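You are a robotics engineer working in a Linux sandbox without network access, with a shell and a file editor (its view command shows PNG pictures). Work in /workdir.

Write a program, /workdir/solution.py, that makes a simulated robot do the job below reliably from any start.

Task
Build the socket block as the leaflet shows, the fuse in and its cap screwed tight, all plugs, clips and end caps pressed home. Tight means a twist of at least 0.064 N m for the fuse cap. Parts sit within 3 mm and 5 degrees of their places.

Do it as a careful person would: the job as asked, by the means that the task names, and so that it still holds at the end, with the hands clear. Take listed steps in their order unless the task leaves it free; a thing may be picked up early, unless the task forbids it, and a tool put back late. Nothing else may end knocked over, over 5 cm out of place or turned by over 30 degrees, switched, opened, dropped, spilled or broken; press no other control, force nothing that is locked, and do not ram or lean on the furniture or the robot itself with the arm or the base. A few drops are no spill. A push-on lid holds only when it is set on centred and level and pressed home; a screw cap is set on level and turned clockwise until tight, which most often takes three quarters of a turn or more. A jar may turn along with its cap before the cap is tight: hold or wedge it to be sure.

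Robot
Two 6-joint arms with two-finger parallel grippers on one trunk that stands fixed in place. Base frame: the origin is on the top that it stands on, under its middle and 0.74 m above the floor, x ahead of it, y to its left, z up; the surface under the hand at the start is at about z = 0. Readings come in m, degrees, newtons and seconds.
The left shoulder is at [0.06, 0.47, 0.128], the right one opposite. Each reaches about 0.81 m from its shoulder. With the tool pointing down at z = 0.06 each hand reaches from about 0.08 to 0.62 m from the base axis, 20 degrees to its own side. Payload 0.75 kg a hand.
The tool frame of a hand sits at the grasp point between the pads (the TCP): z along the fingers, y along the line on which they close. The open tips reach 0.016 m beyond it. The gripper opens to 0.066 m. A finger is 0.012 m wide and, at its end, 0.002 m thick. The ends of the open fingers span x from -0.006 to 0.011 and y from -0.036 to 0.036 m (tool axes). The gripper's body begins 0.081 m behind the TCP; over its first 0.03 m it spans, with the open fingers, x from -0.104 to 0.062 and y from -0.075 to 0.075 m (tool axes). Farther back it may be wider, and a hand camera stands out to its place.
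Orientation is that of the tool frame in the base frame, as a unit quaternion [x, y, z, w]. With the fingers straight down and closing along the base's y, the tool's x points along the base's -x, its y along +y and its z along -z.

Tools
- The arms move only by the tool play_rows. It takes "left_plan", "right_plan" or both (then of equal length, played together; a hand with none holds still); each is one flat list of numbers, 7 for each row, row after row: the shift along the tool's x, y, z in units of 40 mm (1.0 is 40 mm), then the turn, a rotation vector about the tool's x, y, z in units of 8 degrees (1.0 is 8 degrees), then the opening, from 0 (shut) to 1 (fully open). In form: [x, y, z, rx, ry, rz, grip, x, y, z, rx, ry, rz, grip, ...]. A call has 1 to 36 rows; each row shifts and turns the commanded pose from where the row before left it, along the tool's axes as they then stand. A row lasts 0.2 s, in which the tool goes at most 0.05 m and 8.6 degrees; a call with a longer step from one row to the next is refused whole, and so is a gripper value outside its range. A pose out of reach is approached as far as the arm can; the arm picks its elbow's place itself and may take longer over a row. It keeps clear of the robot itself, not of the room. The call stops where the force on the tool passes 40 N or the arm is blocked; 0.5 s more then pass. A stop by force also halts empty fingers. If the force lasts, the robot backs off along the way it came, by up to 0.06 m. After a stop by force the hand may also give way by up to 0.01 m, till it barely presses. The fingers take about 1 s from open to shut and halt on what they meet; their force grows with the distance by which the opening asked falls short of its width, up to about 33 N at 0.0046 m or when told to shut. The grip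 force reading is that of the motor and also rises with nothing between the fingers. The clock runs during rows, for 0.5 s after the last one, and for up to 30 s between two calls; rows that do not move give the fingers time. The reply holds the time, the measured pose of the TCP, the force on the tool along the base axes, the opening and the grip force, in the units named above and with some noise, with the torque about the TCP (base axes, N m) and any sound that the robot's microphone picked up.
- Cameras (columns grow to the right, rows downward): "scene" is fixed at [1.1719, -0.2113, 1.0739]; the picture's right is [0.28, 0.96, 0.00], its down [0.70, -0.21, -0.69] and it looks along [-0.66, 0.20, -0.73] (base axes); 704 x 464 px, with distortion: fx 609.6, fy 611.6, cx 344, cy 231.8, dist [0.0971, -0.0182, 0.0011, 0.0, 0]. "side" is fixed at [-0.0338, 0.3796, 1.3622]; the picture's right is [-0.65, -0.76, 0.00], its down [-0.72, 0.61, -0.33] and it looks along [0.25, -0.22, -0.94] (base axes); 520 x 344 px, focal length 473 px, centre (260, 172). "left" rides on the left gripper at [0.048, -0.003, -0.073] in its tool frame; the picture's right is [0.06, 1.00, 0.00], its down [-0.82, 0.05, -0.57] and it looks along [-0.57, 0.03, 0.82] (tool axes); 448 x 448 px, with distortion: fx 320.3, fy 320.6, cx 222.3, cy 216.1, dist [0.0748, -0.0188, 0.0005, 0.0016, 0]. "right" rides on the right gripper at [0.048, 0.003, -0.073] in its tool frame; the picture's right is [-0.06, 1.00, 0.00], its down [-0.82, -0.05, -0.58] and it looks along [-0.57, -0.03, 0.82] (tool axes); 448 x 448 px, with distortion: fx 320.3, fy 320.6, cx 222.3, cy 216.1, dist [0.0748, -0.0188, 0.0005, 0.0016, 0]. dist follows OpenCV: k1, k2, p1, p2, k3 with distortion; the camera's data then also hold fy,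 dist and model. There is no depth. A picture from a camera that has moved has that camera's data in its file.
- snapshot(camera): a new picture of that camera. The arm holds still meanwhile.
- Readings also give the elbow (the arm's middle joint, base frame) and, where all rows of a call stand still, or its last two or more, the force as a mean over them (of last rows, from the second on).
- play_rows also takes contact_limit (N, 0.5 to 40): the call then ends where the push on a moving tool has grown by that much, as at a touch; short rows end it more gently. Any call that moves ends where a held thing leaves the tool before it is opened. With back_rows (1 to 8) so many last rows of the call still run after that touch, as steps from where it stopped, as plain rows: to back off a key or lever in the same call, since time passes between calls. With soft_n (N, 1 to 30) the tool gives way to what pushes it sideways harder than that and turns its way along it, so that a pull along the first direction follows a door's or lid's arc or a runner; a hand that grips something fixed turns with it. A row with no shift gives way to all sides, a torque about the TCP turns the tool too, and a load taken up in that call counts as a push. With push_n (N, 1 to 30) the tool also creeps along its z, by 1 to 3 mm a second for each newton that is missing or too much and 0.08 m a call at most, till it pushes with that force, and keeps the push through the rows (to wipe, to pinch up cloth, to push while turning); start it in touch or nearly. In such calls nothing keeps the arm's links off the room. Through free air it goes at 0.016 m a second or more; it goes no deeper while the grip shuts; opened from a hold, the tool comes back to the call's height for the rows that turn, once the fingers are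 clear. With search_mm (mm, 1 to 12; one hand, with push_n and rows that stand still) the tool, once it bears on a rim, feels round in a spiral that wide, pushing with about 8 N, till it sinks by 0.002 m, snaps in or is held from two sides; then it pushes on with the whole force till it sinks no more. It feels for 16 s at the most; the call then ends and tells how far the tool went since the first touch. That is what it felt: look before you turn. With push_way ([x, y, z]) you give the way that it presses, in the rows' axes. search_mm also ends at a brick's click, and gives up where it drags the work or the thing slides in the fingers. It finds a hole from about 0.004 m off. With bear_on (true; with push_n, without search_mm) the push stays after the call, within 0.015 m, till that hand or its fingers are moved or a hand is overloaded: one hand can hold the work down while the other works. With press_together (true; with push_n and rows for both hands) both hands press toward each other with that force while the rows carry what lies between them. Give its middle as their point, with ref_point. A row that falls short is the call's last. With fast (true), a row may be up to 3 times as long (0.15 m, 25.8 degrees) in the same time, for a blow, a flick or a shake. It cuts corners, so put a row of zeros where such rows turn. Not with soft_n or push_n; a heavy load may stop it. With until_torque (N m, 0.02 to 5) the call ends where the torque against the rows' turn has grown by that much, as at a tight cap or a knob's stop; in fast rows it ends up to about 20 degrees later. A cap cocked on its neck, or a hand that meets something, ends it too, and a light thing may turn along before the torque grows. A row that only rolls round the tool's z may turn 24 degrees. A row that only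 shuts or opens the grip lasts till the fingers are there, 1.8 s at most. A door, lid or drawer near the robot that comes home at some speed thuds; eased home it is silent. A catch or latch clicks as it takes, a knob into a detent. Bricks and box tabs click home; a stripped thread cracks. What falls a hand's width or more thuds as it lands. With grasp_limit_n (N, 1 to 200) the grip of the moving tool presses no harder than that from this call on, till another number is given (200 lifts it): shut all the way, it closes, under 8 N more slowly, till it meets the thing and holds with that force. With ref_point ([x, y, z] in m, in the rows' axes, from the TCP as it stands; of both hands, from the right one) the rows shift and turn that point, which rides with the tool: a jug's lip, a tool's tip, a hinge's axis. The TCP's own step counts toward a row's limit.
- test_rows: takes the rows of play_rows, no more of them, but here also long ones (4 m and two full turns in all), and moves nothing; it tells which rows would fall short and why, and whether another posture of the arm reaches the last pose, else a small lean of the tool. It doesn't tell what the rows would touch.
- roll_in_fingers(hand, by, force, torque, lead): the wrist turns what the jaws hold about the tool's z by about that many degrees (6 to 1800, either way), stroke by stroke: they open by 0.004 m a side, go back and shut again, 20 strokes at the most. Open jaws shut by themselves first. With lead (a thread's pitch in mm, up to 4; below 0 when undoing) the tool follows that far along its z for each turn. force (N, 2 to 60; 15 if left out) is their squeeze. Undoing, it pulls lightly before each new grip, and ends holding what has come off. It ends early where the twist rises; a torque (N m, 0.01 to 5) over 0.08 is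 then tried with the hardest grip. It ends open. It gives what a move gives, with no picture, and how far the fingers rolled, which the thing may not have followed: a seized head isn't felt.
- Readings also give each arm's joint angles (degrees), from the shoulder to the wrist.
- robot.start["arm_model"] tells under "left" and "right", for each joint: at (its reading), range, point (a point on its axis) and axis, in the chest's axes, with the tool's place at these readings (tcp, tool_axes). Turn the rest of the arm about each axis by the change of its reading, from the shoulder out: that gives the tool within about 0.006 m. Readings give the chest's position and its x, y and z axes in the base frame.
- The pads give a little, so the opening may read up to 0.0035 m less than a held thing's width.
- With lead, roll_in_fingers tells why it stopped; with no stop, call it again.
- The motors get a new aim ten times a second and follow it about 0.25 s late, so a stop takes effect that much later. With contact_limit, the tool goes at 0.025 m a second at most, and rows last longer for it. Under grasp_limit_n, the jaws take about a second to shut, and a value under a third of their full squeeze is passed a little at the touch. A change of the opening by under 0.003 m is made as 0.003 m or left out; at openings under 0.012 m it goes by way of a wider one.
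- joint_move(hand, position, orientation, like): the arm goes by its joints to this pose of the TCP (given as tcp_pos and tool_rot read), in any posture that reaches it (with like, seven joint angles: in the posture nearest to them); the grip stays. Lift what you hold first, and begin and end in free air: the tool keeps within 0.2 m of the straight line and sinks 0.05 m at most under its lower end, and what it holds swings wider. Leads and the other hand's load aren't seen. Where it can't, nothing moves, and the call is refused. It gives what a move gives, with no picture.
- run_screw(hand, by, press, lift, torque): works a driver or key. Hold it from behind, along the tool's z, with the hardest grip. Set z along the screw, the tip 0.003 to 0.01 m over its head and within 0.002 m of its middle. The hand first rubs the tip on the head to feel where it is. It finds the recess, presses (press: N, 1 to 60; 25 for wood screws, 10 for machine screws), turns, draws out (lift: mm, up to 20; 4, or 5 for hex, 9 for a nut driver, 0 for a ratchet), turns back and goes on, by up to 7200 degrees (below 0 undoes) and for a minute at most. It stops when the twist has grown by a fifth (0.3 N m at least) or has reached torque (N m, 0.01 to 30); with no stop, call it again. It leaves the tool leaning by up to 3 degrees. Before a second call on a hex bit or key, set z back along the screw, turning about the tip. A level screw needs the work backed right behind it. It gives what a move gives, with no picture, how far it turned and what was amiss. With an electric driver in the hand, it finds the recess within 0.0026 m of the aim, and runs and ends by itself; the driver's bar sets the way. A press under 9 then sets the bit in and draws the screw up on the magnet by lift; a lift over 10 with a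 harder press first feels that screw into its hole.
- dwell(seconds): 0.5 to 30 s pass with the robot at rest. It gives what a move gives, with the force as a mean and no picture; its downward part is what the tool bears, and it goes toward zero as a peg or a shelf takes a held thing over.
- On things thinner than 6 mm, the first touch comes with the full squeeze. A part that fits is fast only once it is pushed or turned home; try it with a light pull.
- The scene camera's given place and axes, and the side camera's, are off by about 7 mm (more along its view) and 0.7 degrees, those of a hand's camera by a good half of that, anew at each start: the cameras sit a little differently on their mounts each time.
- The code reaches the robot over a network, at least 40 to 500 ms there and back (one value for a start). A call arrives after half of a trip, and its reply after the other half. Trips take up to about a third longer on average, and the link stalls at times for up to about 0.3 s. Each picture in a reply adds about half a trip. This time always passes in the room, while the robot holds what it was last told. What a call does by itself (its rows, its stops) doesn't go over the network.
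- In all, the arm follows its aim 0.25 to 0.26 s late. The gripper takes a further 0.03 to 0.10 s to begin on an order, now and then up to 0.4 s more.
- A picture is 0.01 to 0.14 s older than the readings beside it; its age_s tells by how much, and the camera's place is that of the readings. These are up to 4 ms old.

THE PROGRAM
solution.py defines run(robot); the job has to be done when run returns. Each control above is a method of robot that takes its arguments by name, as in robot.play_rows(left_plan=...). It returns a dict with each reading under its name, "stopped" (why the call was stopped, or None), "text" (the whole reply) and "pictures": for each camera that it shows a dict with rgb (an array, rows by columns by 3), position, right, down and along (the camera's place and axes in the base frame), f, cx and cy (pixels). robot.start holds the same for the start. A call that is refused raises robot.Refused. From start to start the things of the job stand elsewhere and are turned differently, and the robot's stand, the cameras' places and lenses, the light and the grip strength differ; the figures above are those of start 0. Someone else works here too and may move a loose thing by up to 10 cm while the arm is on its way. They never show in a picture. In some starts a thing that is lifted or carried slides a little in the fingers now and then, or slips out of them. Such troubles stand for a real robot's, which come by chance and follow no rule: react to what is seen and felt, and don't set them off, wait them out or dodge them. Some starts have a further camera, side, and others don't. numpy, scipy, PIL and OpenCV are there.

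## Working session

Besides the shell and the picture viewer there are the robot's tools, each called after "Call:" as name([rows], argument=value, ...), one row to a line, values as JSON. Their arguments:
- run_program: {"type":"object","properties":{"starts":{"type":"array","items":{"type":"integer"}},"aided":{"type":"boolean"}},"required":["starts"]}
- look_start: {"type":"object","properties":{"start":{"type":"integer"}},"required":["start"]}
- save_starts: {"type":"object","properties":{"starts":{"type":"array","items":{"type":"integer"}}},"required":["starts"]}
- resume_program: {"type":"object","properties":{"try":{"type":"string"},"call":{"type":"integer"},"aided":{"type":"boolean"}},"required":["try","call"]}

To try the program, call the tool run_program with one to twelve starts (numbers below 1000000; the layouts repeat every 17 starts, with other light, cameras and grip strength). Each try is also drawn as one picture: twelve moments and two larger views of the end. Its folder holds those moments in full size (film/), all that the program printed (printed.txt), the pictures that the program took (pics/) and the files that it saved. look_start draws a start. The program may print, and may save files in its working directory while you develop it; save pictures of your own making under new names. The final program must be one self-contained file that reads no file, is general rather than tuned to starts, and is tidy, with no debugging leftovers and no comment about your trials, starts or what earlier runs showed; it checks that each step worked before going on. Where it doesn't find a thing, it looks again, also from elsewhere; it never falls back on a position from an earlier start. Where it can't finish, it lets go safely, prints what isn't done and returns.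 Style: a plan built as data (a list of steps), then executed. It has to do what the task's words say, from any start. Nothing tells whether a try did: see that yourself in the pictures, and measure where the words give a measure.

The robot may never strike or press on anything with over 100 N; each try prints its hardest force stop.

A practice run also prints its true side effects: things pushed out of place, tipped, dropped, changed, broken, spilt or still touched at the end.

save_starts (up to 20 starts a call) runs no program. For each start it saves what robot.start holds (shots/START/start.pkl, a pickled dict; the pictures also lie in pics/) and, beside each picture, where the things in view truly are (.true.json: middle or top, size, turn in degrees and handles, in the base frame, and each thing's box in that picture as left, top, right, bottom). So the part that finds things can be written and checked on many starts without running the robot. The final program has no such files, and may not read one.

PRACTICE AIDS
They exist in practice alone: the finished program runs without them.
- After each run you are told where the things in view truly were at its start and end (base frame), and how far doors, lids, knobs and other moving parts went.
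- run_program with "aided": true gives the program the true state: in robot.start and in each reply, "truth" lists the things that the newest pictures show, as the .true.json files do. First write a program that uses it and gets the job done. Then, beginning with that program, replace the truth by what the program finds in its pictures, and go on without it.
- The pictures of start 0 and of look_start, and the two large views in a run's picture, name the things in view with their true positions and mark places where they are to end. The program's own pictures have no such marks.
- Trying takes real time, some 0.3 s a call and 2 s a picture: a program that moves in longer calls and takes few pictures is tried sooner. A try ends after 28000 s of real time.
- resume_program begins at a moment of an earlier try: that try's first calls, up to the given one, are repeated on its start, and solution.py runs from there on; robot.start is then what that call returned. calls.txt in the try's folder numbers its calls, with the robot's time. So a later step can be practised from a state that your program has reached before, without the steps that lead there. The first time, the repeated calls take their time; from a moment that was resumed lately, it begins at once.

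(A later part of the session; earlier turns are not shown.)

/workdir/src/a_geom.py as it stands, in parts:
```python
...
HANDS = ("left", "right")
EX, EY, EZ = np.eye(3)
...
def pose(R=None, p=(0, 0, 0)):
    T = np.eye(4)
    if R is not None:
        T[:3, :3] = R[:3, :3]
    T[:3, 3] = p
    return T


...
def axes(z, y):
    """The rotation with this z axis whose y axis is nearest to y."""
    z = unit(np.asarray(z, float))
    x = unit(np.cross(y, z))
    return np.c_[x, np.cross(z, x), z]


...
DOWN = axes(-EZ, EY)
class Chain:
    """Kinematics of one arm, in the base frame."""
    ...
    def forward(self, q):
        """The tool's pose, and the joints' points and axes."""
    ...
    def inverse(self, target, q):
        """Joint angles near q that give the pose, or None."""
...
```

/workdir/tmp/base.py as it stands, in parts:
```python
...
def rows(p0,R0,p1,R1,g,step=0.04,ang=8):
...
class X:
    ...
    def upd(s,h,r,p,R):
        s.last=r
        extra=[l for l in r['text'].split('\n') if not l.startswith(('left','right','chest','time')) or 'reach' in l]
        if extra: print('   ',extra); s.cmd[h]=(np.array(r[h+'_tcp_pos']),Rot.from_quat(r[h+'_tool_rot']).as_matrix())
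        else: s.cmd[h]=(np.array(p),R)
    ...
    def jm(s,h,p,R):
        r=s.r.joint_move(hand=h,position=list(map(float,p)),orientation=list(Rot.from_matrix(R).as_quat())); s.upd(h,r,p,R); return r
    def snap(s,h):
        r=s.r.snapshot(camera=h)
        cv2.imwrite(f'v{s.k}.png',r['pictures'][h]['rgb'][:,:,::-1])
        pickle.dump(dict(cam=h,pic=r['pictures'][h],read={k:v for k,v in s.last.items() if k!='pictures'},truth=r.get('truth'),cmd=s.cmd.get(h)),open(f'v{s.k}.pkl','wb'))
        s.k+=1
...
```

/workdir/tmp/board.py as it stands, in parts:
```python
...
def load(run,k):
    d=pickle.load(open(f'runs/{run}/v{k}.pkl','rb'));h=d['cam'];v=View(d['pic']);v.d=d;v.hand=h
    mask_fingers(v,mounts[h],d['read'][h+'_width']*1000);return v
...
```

View /workdir/tmp/a.png

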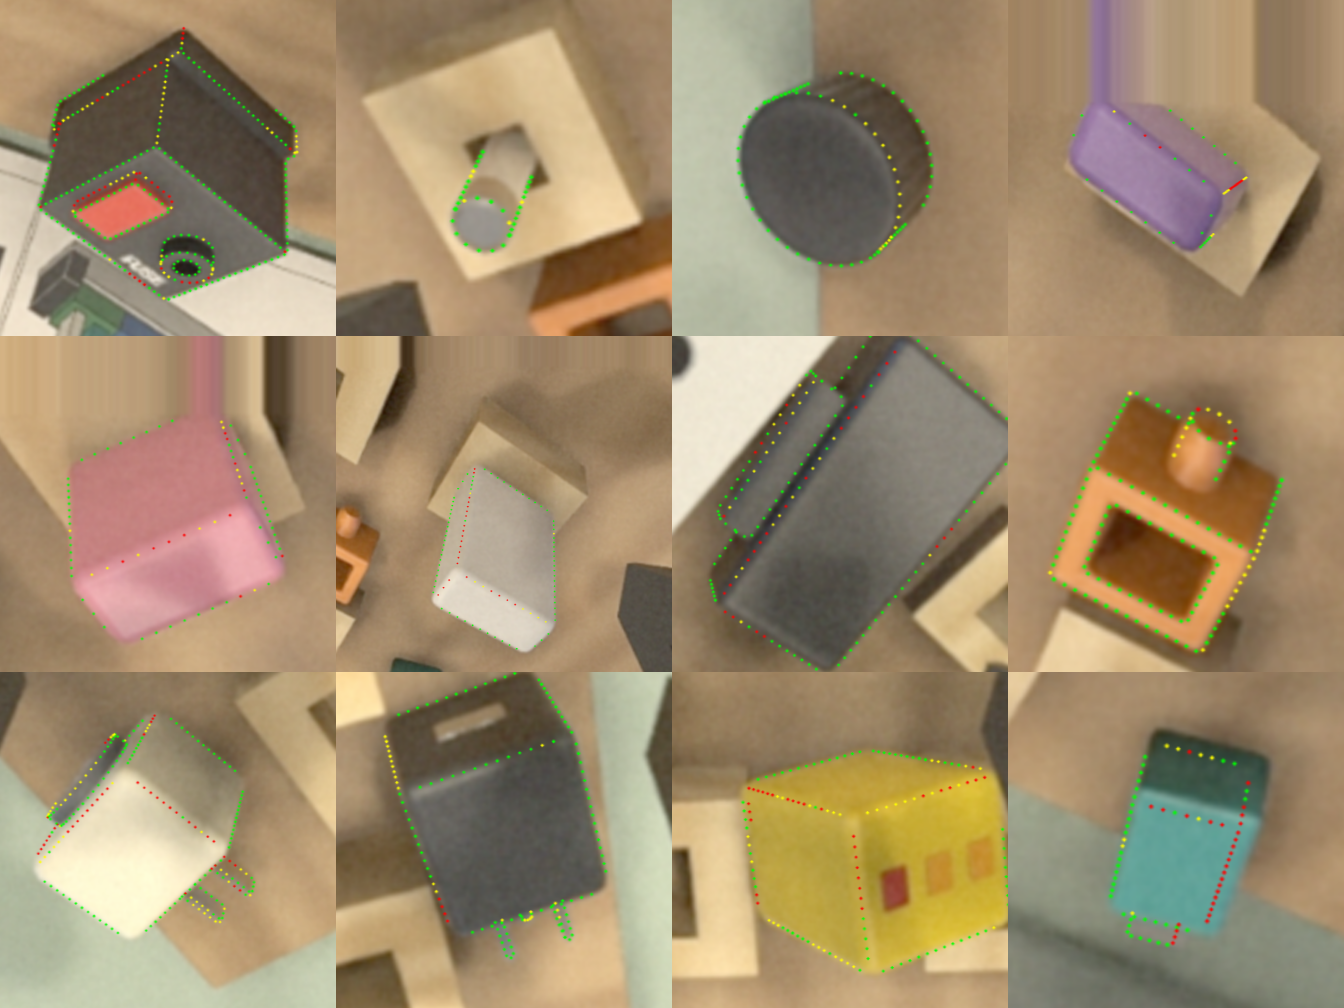

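Call:
run_program(starts=[0])

```text
start 0: the program ran to its end; ended at 48 s after 49 calls; force stops 0; side effects: none; picture: runs/006_start0/film.png
truly, at the start (base frame, m): switch module middle [0.494, -0.008, 0.033], turned 65.0 degrees; white outlet module middle [0.466, 0.309, 0.03], turned -180.0 degrees; grey outlet module middle [0.428, -0.096, 0.03], turned 93.0 degrees; red outlet module middle [0.47, 0.075, 0.03], turned -90.0 degrees; charger module middle [0.463, -0.199, 0.03], turned -109.0 degrees; data module middle [0.47, 0.155, 0.03], turned -90.0 degrees; fuse middle [0.375, -0.34, 0.028], turned -90.0 degrees; end cap middle [0.142, 0.332, 0.009], turned 130.0 degrees; end cap middle [0.411, 0.308, 0.019], turned 10.0 degrees; fuse cap middle [0.518, -0.344, 0.02], turned 7.0 degrees; cord clip middle [0.181, -0.336, 0.009], turned 78.0 degrees; cord clip middle [0.371, -0.309, 0.019], turned 72.0 degrees; outlet tester middle [0.297, 0.376, 0.037], turned 179.0 degrees; plug timer middle [0.488, 0.391, 0.03], turned 14.0 degrees; phone charger middle [0.402, 0.43, 0.025], turned -86.0 degrees; memory stick middle [0.24, -0.265, 0.042], turned 0.0 degrees
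truly, at the end (base frame, m): switch module middle [0.494, -0.008, 0.033], turned 65.0 degrees; white outlet module middle [0.466, 0.309, 0.03], turned -180.0 degrees; grey outlet module middle [0.428, -0.096, 0.03], turned 93.0 degrees; red outlet module middle [0.47, 0.075, 0.03], turned -90.0 degrees; charger module middle [0.463, -0.199, 0.03], turned -109.0 degrees; data module middle [0.47, 0.155, 0.03], turned -90.0 degrees; fuse middle [0.375, -0.34, 0.028], turned -90.0 degrees; end cap middle [0.142, 0.332, 0.009], turned 130.0 degrees; end cap middle [0.411, 0.308, 0.019], turned 10.0 degrees; fuse cap middle [0.518, -0.344, 0.02], turned 7.0 degrees; cord clip middle [0.181, -0.336, 0.009], turned 78.0 degrees; cord clip middle [0.371, -0.309, 0.019], turned 72.0 degrees; outlet tester middle [0.297, 0.376, 0.037], turned 179.0 degrees; plug timer middle [0.488, 0.391, 0.03], turned 14.0 degrees; phone charger middle [0.402, 0.43, 0.025], turned -86.0 degrees; memory stick middle [0.24, -0.265, 0.042], turned 0.0 degrees
 [ 1.9   1.2   4.5   0.46 -0.34  0.  ] [-0.6, -0.1, 2.1]
4 [ 2.3   0.9   4.3   0.34 -0.46 -0.11] [-1.6, -0.6, 1.5]
6 [ 3.2  -0.1   4.4   0.34 -0.46 -0.11] [-4.6, -6.5, 0.2]
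8 [ 5.5  -0.3   3.3   0.34 -0.34 -0.11] [-7.1, -9.6, -1.2]
7 [ 5.6  -0.2   3.4   0.34 -0.34 -0.11] [-6.3, -7.6, -1.8]
6 [ 5.7  -0.2   3.4   0.34 -0.34 -0.11] [-1.3, -2.7, 0.8]
4 [ 5.   -0.1   3.    0.23 -0.34  0.  ] [3.8, 4.0, 3.2]
2 [ 3.1   0.    1.7   0.11 -0.23  0.  ] [4.1, 4.6, 2.1]
0 [ 1.3  -0.1   0.4  -0.11 -0.11  0.  ] [3.5, 5.5, 1.2]
-2 [-0.7  -0.5  -1.5  -0.34  0.11  0.  ] [4.8, 6.3, 2.4]
-4 [-2.9  -0.2  -3.   -0.57  0.23  0.  ] [6.0, 8.2, 1.5]
-6 [-4.6   0.   -3.8  -0.57  0.23  0.  ] [6.3, 7.9, 2.9]
0 [-2.6  -1.1  -3.6  -0.57  0.23 -0.11] [-2.5, -4.9, -3.8]
axis 1
1 [-1.4   0.6  -1.4  -0.23  0.   -0.11] [-4.9, -6.0, -3.9]
2 [-1.1   0.9  -0.4  -0.11 -0.11 -0.11] [-4.5, -6.5, -2.3]
3 [-1.    1.1  -0.2  -0.11 -0.11 -0.11] [-4.5, -7.3, -1.4]
4 [ 0.    2.5   1.2   0.23 -0.34 -0.11] [-5.1, -8.5, -2.4]
6 [ 0.2   3.9   3.4   0.34 -0.34  0.  ] [-6.0, -9.9, -2.4]
8 [ 0.    7.1   3.7   0.46 -0.34  0.  ] [-5.4, -9.4, -2.8]
7 [ 0.    7.2   3.7   0.46 -0.34  0.  ] [-1.4, -3.1, 1.0]
6 [ 0.    7.2   3.6   0.46 -0.34  0.  ] [-0.2, 0.1, 1.6]
4 [-0.8   5.8   1.9   0.11 -0.23  0.  ] [3.2, 4.5, 3.3]
2 [-1.2   3.6  -0.9  -0.23 -0.11 -0.11] [2.5, 6.5, 2.3]
0 [-0.8   1.3  -2.8  -0.46  0.11 -0.11] [5.0, 7.5, 1.6]
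-2 [-0.7  -0.3  -4.4  -0.57  0.23 -0.11] [5.8, 8.3, 1.0]
-4 [-1.5  -2.7  -7.   -0.92  0.46 -0.11] [6.1, 10.0, 0.7]
-6 [-1.6  -4.5  -9.1  -1.03  0.57 -0.11] [6.4, 10.5, -0.4]
0 [-0.3  -2.2  -6.5  -0.69  0.34  0.  ] [-2.2, -5.1, -4.7]
axis 2
1 [-0.6  -2.1  -6.1  -0.69  0.34  0.  ] [-1.5, -2.8, -4.1]
2 [-0.6  -2.3  -5.4  -0.8   0.34  0.  ] [-1.5, -3.5, -4.0]
3 [-0.7  -2.3  -4.9  -0.8   0.34  0.  ] [-2.5, -2.8, -4.9]
4 [-0.8  -2.2  -4.1  -0.8   0.34  0.  ] [-1.8, -3.2, -5.4]
6 [-0.6  -2.   -2.7  -0.92  0.34  0.  ] [-1.0, -2.0, -4.9]
8 [-0.6  -1.9  -1.5  -0.92  0.34  0.  ] [-1.1, -2.4, -5.2]
7 [-0.6  -1.7  -1.1  -0.92  0.34  0.  ] [-0.6, -0.6, -2.5]
6 [-0.4  -1.7  -0.8  -0.92  0.34  0.  ] [-0.4, 0.2, -1.7]
4 [-0.1  -1.3  -0.6  -0.69  0.34  0.  ] [1.2, 1.5, 0.0]
2 [ 0.3  -0.1  -0.5  -0.34  0.    0.  ] [5.2, 5.0, 1.4]
0 [ 0.6   0.2  -1.4  -0.23  0.    0.  ] [3.6, 4.4, 1.8]
-2 [ 0.7   0.5  -1.8  -0.11 -0.11  0.  ] [4.1, 5.1, 1.5]
-4 [ 0.6   0.2  -3.5  -0.11 -0.23  0.  ] [4.6, 5.4, 3.0]
-6 [ 0.9   0.6  -3.9   0.11 -0.34  0.  ] [3.4, 4.5, 2.5]
0 [-0.3  -1.   -4.2  -0.34  0.    0.  ] [-0.2, -2.7, -3.0]
```

```bash
cd /workdir; head -5 runs/006_start0/printed.txt
cat src/a_geom.py tmp/base.py > solution.py; cat >> solution.py <<'EOF'
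def run(robot):
    x=X(robot); st=robot.start
    np.set_printoptions(precision=2,suppress=True,linewidth=170)
    chest=pose(np.array(st['chest axes']).T,1000*np.array(st['chest position']))
    h='right'; ch=Chain(st['arm_model'][h],chest); log=[]
    def rd(r): return pose(Rot.from_quat(r[h+'_tool_rot']).as_matrix(),1000*np.array(r[h+'_tcp_pos']))
    def go(T,still=0,tag=''):
        t=time.time()
        r=robot.play_rows(**{h+'_plan':rows(*x.cmd[h],T[:3,3]/1000,T[:3,:3],1)+[0,0,0,0,0,0,1]*still}); x.upd(h,r,T[:3,3]/1000,T[:3,:3])
        q=np.array(r[h+'_joint angles'])[ch.keep]
        log.append((tag,r['time'],ch.inverse(T,q),ch.inverse(rd(r),q),q,r[h+'_ft_force'],time.time()-t)); return r
    for T0 in (pose(DOWN,(315,-100,100)),pose(DOWN,(300,-350,120))):
        r=go(T0)
        for i in range(4): r=go(T0,30,'creep')
        q0=ch.inverse(T0,np.array(r[h+'_joint angles'])[ch.keep])
        for a in (3,0,-3,0,.5,1,1.5,2,2.5,3,2.5,2,1.5,1,.5,0):
            go(ch.forward(q0+a*np.array([1,-1,1,1,1,1]))[0],1,str(a))
    pickle.dump(log,open('log.pkl','wb'))
EOF
```

```text
[ 1.9   0.5   8.9   0.34 -0.34 -0.11] [1.3, 0.7, 3.2]
still [ 1.7   0.6   7.3   0.34 -0.34  0.  ] [1.4, 0.8, 3.7]
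still [ 1.5   0.5   7.    0.23 -0.34  0.  ] [1.2, -0.2, 4.4]
still [ 1.6   0.3   6.7   0.23 -0.23  0.  ] [-0.3, -0.6, 3.4]
axis 0
```

Call:
run_program(starts=[1])

```text
start 1: the program ran to its end; ended at 90 s after 42 calls; force stops 0; side effects: none; picture: runs/007_start1/film.png
truly, at the start (base frame, m): switch module middle [0.471, -0.047, 0.033], turned 99.0 degrees; white outlet module middle [0.485, 0.313, 0.03], turned -178.0 degrees; grey outlet module middle [0.484, -0.167, 0.03], turned -25.0 degrees; red outlet module middle [0.47, 0.075, 0.03], turned -90.0 degrees; charger module middle [0.408, -0.218, 0.03], turned 12.0 degrees; data module middle [0.443, 0.157, 0.03], turned -116.0 degrees; fuse middle [0.375, -0.34, 0.028], turned -90.0 degrees; end cap middle [0.174, 0.323, 0.013], turned 154.0 degrees; end cap middle [0.364, 0.248, 0.019], turned -111.0 degrees; fuse cap middle [0.479, -0.327, 0.02], turned -59.0 degrees; cord clip middle [0.177, -0.383, 0.009], turned 128.0 degrees; cord clip middle [0.372, -0.311, 0.019], turned -59.0 degrees; outlet tester middle [0.283, 0.349, 0.026], turned -78.0 degrees; plug timer middle [0.386, 0.36, 0.03], turned -13.0 degrees; phone charger middle [0.479, 0.443, 0.025], turned -69.0 degrees; memory stick middle [0.24, -0.265, 0.042], turned 0.0 degrees
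truly, at the end (base frame, m): switch module middle [0.471, -0.047, 0.033], turned 99.0 degrees; white outlet module middle [0.485, 0.313, 0.03], turned -178.0 degrees; grey outlet module middle [0.484, -0.167, 0.03], turned -25.0 degrees; red outlet module middle [0.47, 0.075, 0.03], turned -90.0 degrees; charger module middle [0.408, -0.218, 0.03], turned 12.0 degrees; data module middle [0.443, 0.157, 0.03], turned -116.0 degrees; fuse middle [0.375, -0.34, 0.028], turned -90.0 degrees; end cap middle [0.174, 0.323, 0.013], turned 154.0 degrees; end cap middle [0.364, 0.248, 0.019], turned -111.0 degrees; fuse cap middle [0.479, -0.327, 0.02], turned -59.0 degrees; cord clip middle [0.177, -0.383, 0.009], turned 128.0 degrees; cord clip middle [0.372, -0.311, 0.019], turned -59.0 degrees; outlet tester middle [0.283, 0.349, 0.026], turned -78.0 degrees; plug timer middle [0.386, 0.36, 0.03], turned -13.0 degrees; phone charger middle [0.479, 0.443, 0.025], turned -69.0 degrees; memory stick middle [0.24, -0.265, 0.042], turned 0.0 degrees
```

```bash
cd /workdir; python3 -c "
import pickle,numpy as np
np.set_printoptions(precision=2,suppress=True,linewidth=170)
for t,tm,qc,qr,q,f,rt in pickle.load(open('runs/007_start1/log.pkl','rb')): print('%5s %5.1f'%(t,tm),qc-qr,round(rt,1))
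"
```

```text
        1.4 [ 0.36  0.93  0.22  0.02 -0.58  0.24] 0.5
creep   8.2 [ 0.31  0.77 -0.13  0.09 -0.17  0.28] 1.5
creep  14.9 [ 0.26  0.65 -0.15  0.06 -0.18  0.24] 1.7
creep  21.7 [ 0.26  0.54 -0.14  0.03 -0.24  0.25] 1.9
creep  28.5 [ 0.28  0.51 -0.23  0.03 -0.12  0.27] 1.7
    3  29.6 [ 0.19 -1.43  0.53  0.24  0.12 -0.09] 0.6
    0  30.8 [-0.21  0.69 -0.53 -0.29 -0.35 -0.01] 0.3
   -3  32.0 [-0.06  0.46 -0.54 -0.3  -0.23 -0.23] 0.4
    0  33.2 [ 0.21 -1.37  0.35  0.11  0.25 -0.17] 0.4
  0.5  34.1 [ 0.11 -1.41  0.42  0.24  0.22 -0.04] 0.3
    1  35.1 [ 0.   -1.41  0.34  0.46  0.35  0.05] 0.5
  1.5  36.1 [ 0.28 -1.4   0.34  0.22  0.25  0.08] 0.3
    2  37.0 [ 0.1  -1.41  0.46  0.42  0.22 -0.03] 0.3
  2.5  38.0 [-0.04 -1.43  0.27  0.21  0.25  0.15] 0.3
    3  39.0 [ 0.02 -1.43  0.24  0.33  0.48 -0.27] 0.3
  2.5  40.0 [-0.25 -0.98 -0.16  0.11 -0.06 -0.61] 0.3
    2  40.9 [-0.11 -0.55 -0.52 -0.26  0.06 -0.05] 0.5
  1.5  41.9 [-0.15 -0.07 -0.22 -0.03 -0.37 -0.3 ] 0.3
    1  42.9 [-0.27  0.5  -0.54  0.13 -0.19 -0.37] 0.3
  0.5  43.8 [-0.41  0.69 -0.8   0.2   0.01 -0.55] 0.3
    0  44.8 [-0.32  0.8  -0.78  0.13 -0.21 -0.47] 0.3
       46.8 [ 0.04 -0.47  0.18 -0.44  0.23  0.21] 0.6
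creep  53.6 [ 0.31 -0.2  -0.2  -0.44  0.09  0.25] 1.7
creep  60.4 [ 0.34 -0.03 -0.34 -0.44  0.06  0.28] 1.8
creep  67.1 [ 0.43  0.08 -0.41 -0.55  0.07  0.41] 1.7
creep  73.9 [ 0.45  0.07 -0.34 -0.55  0.01  0.43] 1.9
    3  75.0 [ 0.18 -0.69  0.15 -0.35  0.57  0.15] 0.6
    0  75.9 [-0.06  0.81 -0.69 -0.66 -0.33  0.07] 0.3
   -3  76.9 [-0.2   0.43 -0.38 -0.73 -0.33 -0.08] 0.3
    0  77.9 [ 0.23 -0.78  0.16 -0.44  0.31  0.29] 0.3
  0.5  78.8 [ 0.04 -0.43  0.05 -0.16  0.41  0.18] 0.3
    1  79.8 [ 0.43 -0.57  0.24 -0.61  0.42  0.59] 0.3
  1.5  80.8 [ 0.16 -0.65  0.35 -0.13  0.39  0.31] 0.5
    2  81.8 [ 0.49 -0.42  0.15 -0.48  0.38  0.49] 0.3
  2.5  82.8 [ 0.17 -0.55  0.63 -0.25 -0.09  0.12] 0.3
    3  83.7 [ 0.13 -0.56  0.6  -0.28 -0.18  0.38] 0.3
  2.5  84.7 [-0.14  0.03 -0.07 -0.48  0.15  0.02] 0.3
    2  85.7 [-0.13  0.47 -0.44 -0.45 -0.31 -0.16] 0.3
  1.5  86.6 [-0.02  0.83 -0.47 -0.73 -0.35  0.33] 0.5
    1  87.6 [-0.12  0.78 -0.38 -0.5  -0.36  0.2 ] 0.3
  0.5  88.6 [-0.18  0.85 -0.42 -0.55 -0.58 -0.25] 0.3
    0  89.5 [-0.21  0.75 -0.33 -0.49 -0.58 -0.03] 0.3
```

```bash
cd /workdir
cat src/a_geom.py tmp/base.py > solution.py; cat >> solution.py <<'EOF'
def run(robot):
    x=X(robot); st=robot.start
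    def show(r): print([r[h+'_tcp_pos'] for h in HANDS],[r[h+'_ft_force'] for h in HANDS])
    c=np.array([0.27,0,0.19])
    for name,RL,RR in (('same',axes([0,-1,-1],EX),axes([0,1,-1],EX)),('same2',axes([0,-1,-1],-EX),axes([0,1,-1],-EX)),('cross',axes([0,-1,-1],EX),axes([0,1,-1],[0,1,1])),('opp',axes([0,-1,0],EX),axes([0,1,0],EZ))):
        print(name,np.round(RL[:,0],1),np.round(RR[:,0],1))
        try:
            x.jm('left',c-0.09*RL[:,2],RL); x.jm('right',c-0.09*RR[:,2],RR)
        except robot.Refused as e: print('refused',e); continue
        x.go('left',c-0.01*RL[:,2],RL,0.5)
        for d in (0.05,0.03,0.02,0.01):
            r=x.go('right',c-d*RR[:,2],RR,0.9); show(r)
        print(r['left_joint angles'],r['right_joint angles'])
        x.snap('left');x.snap('right');x.snap('scene')
        x.go('right',c-0.09*RR[:,2],RR); x.go('left',c-0.09*RL[:,2],RL)
EOF
```

```text
(no output)
```

Call:
run_program(starts=[2])

```text
start 2: the program ran to its end; ended at 62 s after 48 calls; force stops 0; side effects: none; picture: runs/008_start2/film.png
truly, at the start (base frame, m): switch module middle [0.422, 0.114, 0.033], turned 99.0 degrees; white outlet module middle [0.541, 0.372, 0.027], turned 135.0 degrees; grey outlet module middle [0.442, -0.091, 0.03], turned 96.0 degrees; red outlet module middle [0.476, -0.19, 0.03], turned 115.0 degrees; charger module middle [0.392, -0.186, 0.03], turned -176.0 degrees; data module middle [0.489, 0.185, 0.03], turned -179.0 degrees; fuse middle [0.375, -0.34, 0.028], turned -90.0 degrees; end cap middle [0.188, 0.328, 0.012], turned -175.0 degrees; end cap middle [0.508, 0.291, 0.019], turned 19.0 degrees; fuse cap middle [0.495, -0.268, 0.02], turned 96.0 degrees; cord clip middle [0.187, -0.391,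 0.009], turned 92.0 degrees; cord clip middle [0.321, -0.376, 0.019], turned -159.0 degrees; outlet tester middle [0.301, 0.328, 0.026], turned 18.0 degrees; plug timer middle [0.418, 0.258, 0.03], turned -106.0 degrees; phone charger middle [0.371, 0.475, 0.02], turned 85.0 degrees; memory stick middle [0.24, -0.265, 0.042], turned 0.0 degrees
truly, at the end (base frame, m): switch module middle [0.422, 0.114, 0.033], turned 99.0 degrees; white outlet module middle [0.541, 0.372, 0.027], turned 135.0 degrees; grey outlet module middle [0.442, -0.091, 0.03], turned 96.0 degrees; red outlet module middle [0.476, -0.19, 0.03], turned 115.0 degrees; charger module middle [0.392, -0.186, 0.03], turned -176.0 degrees; data module middle [0.489, 0.185, 0.03], turned -179.0 degrees; fuse middle [0.375, -0.34, 0.028], turned -90.0 degrees; end cap middle [0.188, 0.328, 0.012], turned -175.0 degrees; end cap middle [0.508, 0.291, 0.019], turned 19.0 degrees; fuse cap middle [0.495, -0.268, 0.02], turned 96.0 degrees; cord clip middle [0.187, -0.391, 0.009], turned 92.0 degrees; cord clip middle [0.321, -0.376, 0.019], turned -159.0 degrees; outlet tester middle [0.301, 0.328, 0.026], turned 18.0 degrees; plug timer middle [0.418, 0.258, 0.03], turned -106.0 degrees; phone charger middle [0.371, 0.475, 0.02], turned 85.0 degrees; memory stick middle [0.24, -0.265, 0.042], turned 0.0 degrees
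same [ 0.   0.7 -0.7] [-0.   0.7  0.7]
[[0.2683, 0.0102, 0.1899], [0.2702, -0.0379, 0.221]] [[-4.0, 7.4, -0.9], [0.1, -2.7, 2.5]]
[[0.2684, 0.01, 0.1901], [0.2684, -0.0259, 0.2031]] [[-4.3, 6.5, -0.8], [-5.1, -8.9, -1.9]]
[[0.2685, 0.0098, 0.1902], [0.2684, -0.0183, 0.1957]] [[-3.5, 6.3, 0.2], [-5.4, -7.9, -1.0]]
[[0.2688, 0.0098, 0.1904], [0.2683, -0.0109, 0.1889]] [[-1.9, 5.6, 0.3], [-5.8, -9.5, -1.7]]
[56.9, 7.0, 0.0, 99.4, 36.1, 40.5, -53.7] [56.9, 7.0, 0.0, 99.5, 35.7, 40.7, 126.4]
same2 [ 0.  -0.7  0.7] [ 0.  -0.7 -0.7]
[[0.2703, 0.0114, 0.19], [0.2688, -0.0402, 0.2219]] [[-5.0, 8.8, -0.8], [-0.2, -3.3, 1.1]]
[[0.2704, 0.0112, 0.1902], [0.2686, -0.0264, 0.2033]] [[-4.7, 7.8, -0.2], [-6.0, -9.0, -1.7]]
[[0.2704, 0.011, 0.1904], [0.2681, -0.0191, 0.1962]] [[-2.9, 6.2, 0.1], [-5.5, -9.6, -1.9]]
[[0.2701, 0.0108, 0.1902], [0.2685, -0.0121, 0.1895]] [[-3.5, 7.1, 0.0], [-5.3, -9.8, -1.7]]
[56.5, 7.3, 0.0, 98.9, 36.3, 41.5, 125.7] [56.6, 6.8, 0.0, 99.8, 36.4, 40.8, -54.1]
cross [ 0.   0.7 -0.7] [-1.  0.  0.]
[[0.2694, 0.0116, 0.1893], [0.2685, -0.0386, 0.2186]] [[-4.9, 7.4, -0.3], [-3.8, -7.2, -1.5]]
[[0.2693, 0.0113, 0.1895], [0.2685, -0.0265, 0.2035]] [[-3.5, 7.9, -0.4], [-5.7, -8.4, -2.3]]
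[[0.2697, 0.0113, 0.1896], [0.2679, -0.019, 0.1962]] [[-2.5, 7.5, 0.2], [-6.4, -9.2, -2.2]]
[[0.2697, 0.0111, 0.1897], [0.2684, -0.0116, 0.1891]] [[-4.7, 5.7, 0.0], [-5.3, -9.5, -1.0]]
[56.5, 7.2, 0.0, 99.2, 36.5, 41.3, -54.3] [56.7, 7.0, 0.0, 99.6, 36.4, 41.0, 35.9]
opp [ 0.  0. -1.] [-1.  0.  0.]
[[0.2693, 0.0121, 0.1828], [0.2676, -0.053, 0.1843]] [[-4.3, 7.1, 1.7], [-5.7, -7.6, 2.1]]
[[0.2694, 0.0119, 0.183], [0.2666, -0.0337, 0.1839]] [[-4.5, 7.4, 2.8], [-5.2, -7.9, 2.5]]
[[0.2695, 0.0117, 0.183], [0.2671, -0.0235, 0.1843]] [[-4.6, 5.7, 1.9], [-5.0, -8.8, 2.7]]
[[0.2695, 0.0116, 0.1831], [0.267, -0.0136, 0.1841]] [[-2.2, 5.5, 2.5], [-5.5, -8.8, 1.3]]
[51.0, 13.7, 0.0, 123.4, -48.5, -57.5, 30.9] [51.0, 13.2, 0.0, 124.0, 131.5, 57.6, -58.8]
```

```bash
cd /workdir; cut -c1-220 runs/008_start2/printed.txt | head -20; python3 -c "
import cv2,numpy as np
r=[]
for k in range(4):
    a,b,c=[cv2.imread(f'runs/008_start2/v{3*k+i}.png') for i in range(3)]
    r.append(np.hstack([cv2.resize(a,(300,300)),cv2.resize(b,(300,300)),cv2.resize(c[70:370,130:580],(450,300))]))
cv2.imwrite('tmp/a.png',(255*(np.vstack(r)/255)**0.7).astype(np.uint8))"
```

```text
same [ 0.   0.7 -0.7] [-0.   0.7  0.7]
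[[0.2683, 0.0102, 0.1899], [0.2702, -0.0379, 0.221]] [[-4.0, 7.4, -0.9], [0.1, -2.7, 2.5]]
[[0.2684, 0.01, 0.1901], [0.2684, -0.0259, 0.2031]] [[-4.3, 6.5, -0.8], [-5.1, -8.9, -1.9]]
[[0.2685, 0.0098, 0.1902], [0.2684, -0.0183, 0.1957]] [[-3.5, 6.3, 0.2], [-5.4, -7.9, -1.0]]
[[0.2688, 0.0098, 0.1904], [0.2683, -0.0109, 0.1889]] [[-1.9, 5.6, 0.3], [-5.8, -9.5, -1.7]]
[56.9, 7.0, 0.0, 99.4, 36.1, 40.5, -53.7] [56.9, 7.0, 0.0, 99.5, 35.7, 40.7, 126.4]
same2 [ 0.  -0.7  0.7] [ 0.  -0.7 -0.7]
[[0.2703, 0.0114, 0.19], [0.2688, -0.0402, 0.2219]] [[-5.0, 8.8, -0.8], [-0.2, -3.3, 1.1]]
[[0.2704, 0.0112, 0.1902], [0.2686, -0.0264, 0.2033]] [[-4.7, 7.8, -0.2], [-6.0, -9.0, -1.7]]
[[0.2704, 0.011, 0.1904], [0.2681, -0.0191, 0.1962]] [[-2.9, 6.2, 0.1], [-5.5, -9.6, -1.9]]
[[0.2701, 0.0108, 0.1902], [0.2685, -0.0121, 0.1895]] [[-3.5, 7.1, 0.0], [-5.3, -9.8, -1.7]]
[56.5, 7.3, 0.0, 98.9, 36.3, 41.5, 125.7] [56.6, 6.8, 0.0, 99.8, 36.4, 40.8, -54.1]
cross [ 0.   0.7 -0.7] [-1.  0.  0.]
[[0.2694, 0.0116, 0.1893], [0.2685, -0.0386, 0.2186]] [[-4.9, 7.4, -0.3], [-3.8, -7.2, -1.5]]
[[0.2693, 0.0113, 0.1895], [0.2685, -0.0265, 0.2035]] [[-3.5, 7.9, -0.4], [-5.7, -8.4, -2.3]]
[[0.2697, 0.0113, 0.1896], [0.2679, -0.019, 0.1962]] [[-2.5, 7.5, 0.2], [-6.4, -9.2, -2.2]]
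[[0.2697, 0.0111, 0.1897], [0.2684, -0.0116, 0.1891]] [[-4.7, 5.7, 0.0], [-5.3, -9.5, -1.0]]
[56.5, 7.2, 0.0, 99.2, 36.5, 41.3, -54.3] [56.7, 7.0, 0.0, 99.6, 36.4, 41.0, 35.9]
opp [ 0.  0. -1.] [-1.  0.  0.]
[[0.2693, 0.0121, 0.1828], [0.2676, -0.053, 0.1843]] [[-4.3, 7.1, 1.7], [-5.7, -7.6, 2.1]]
```

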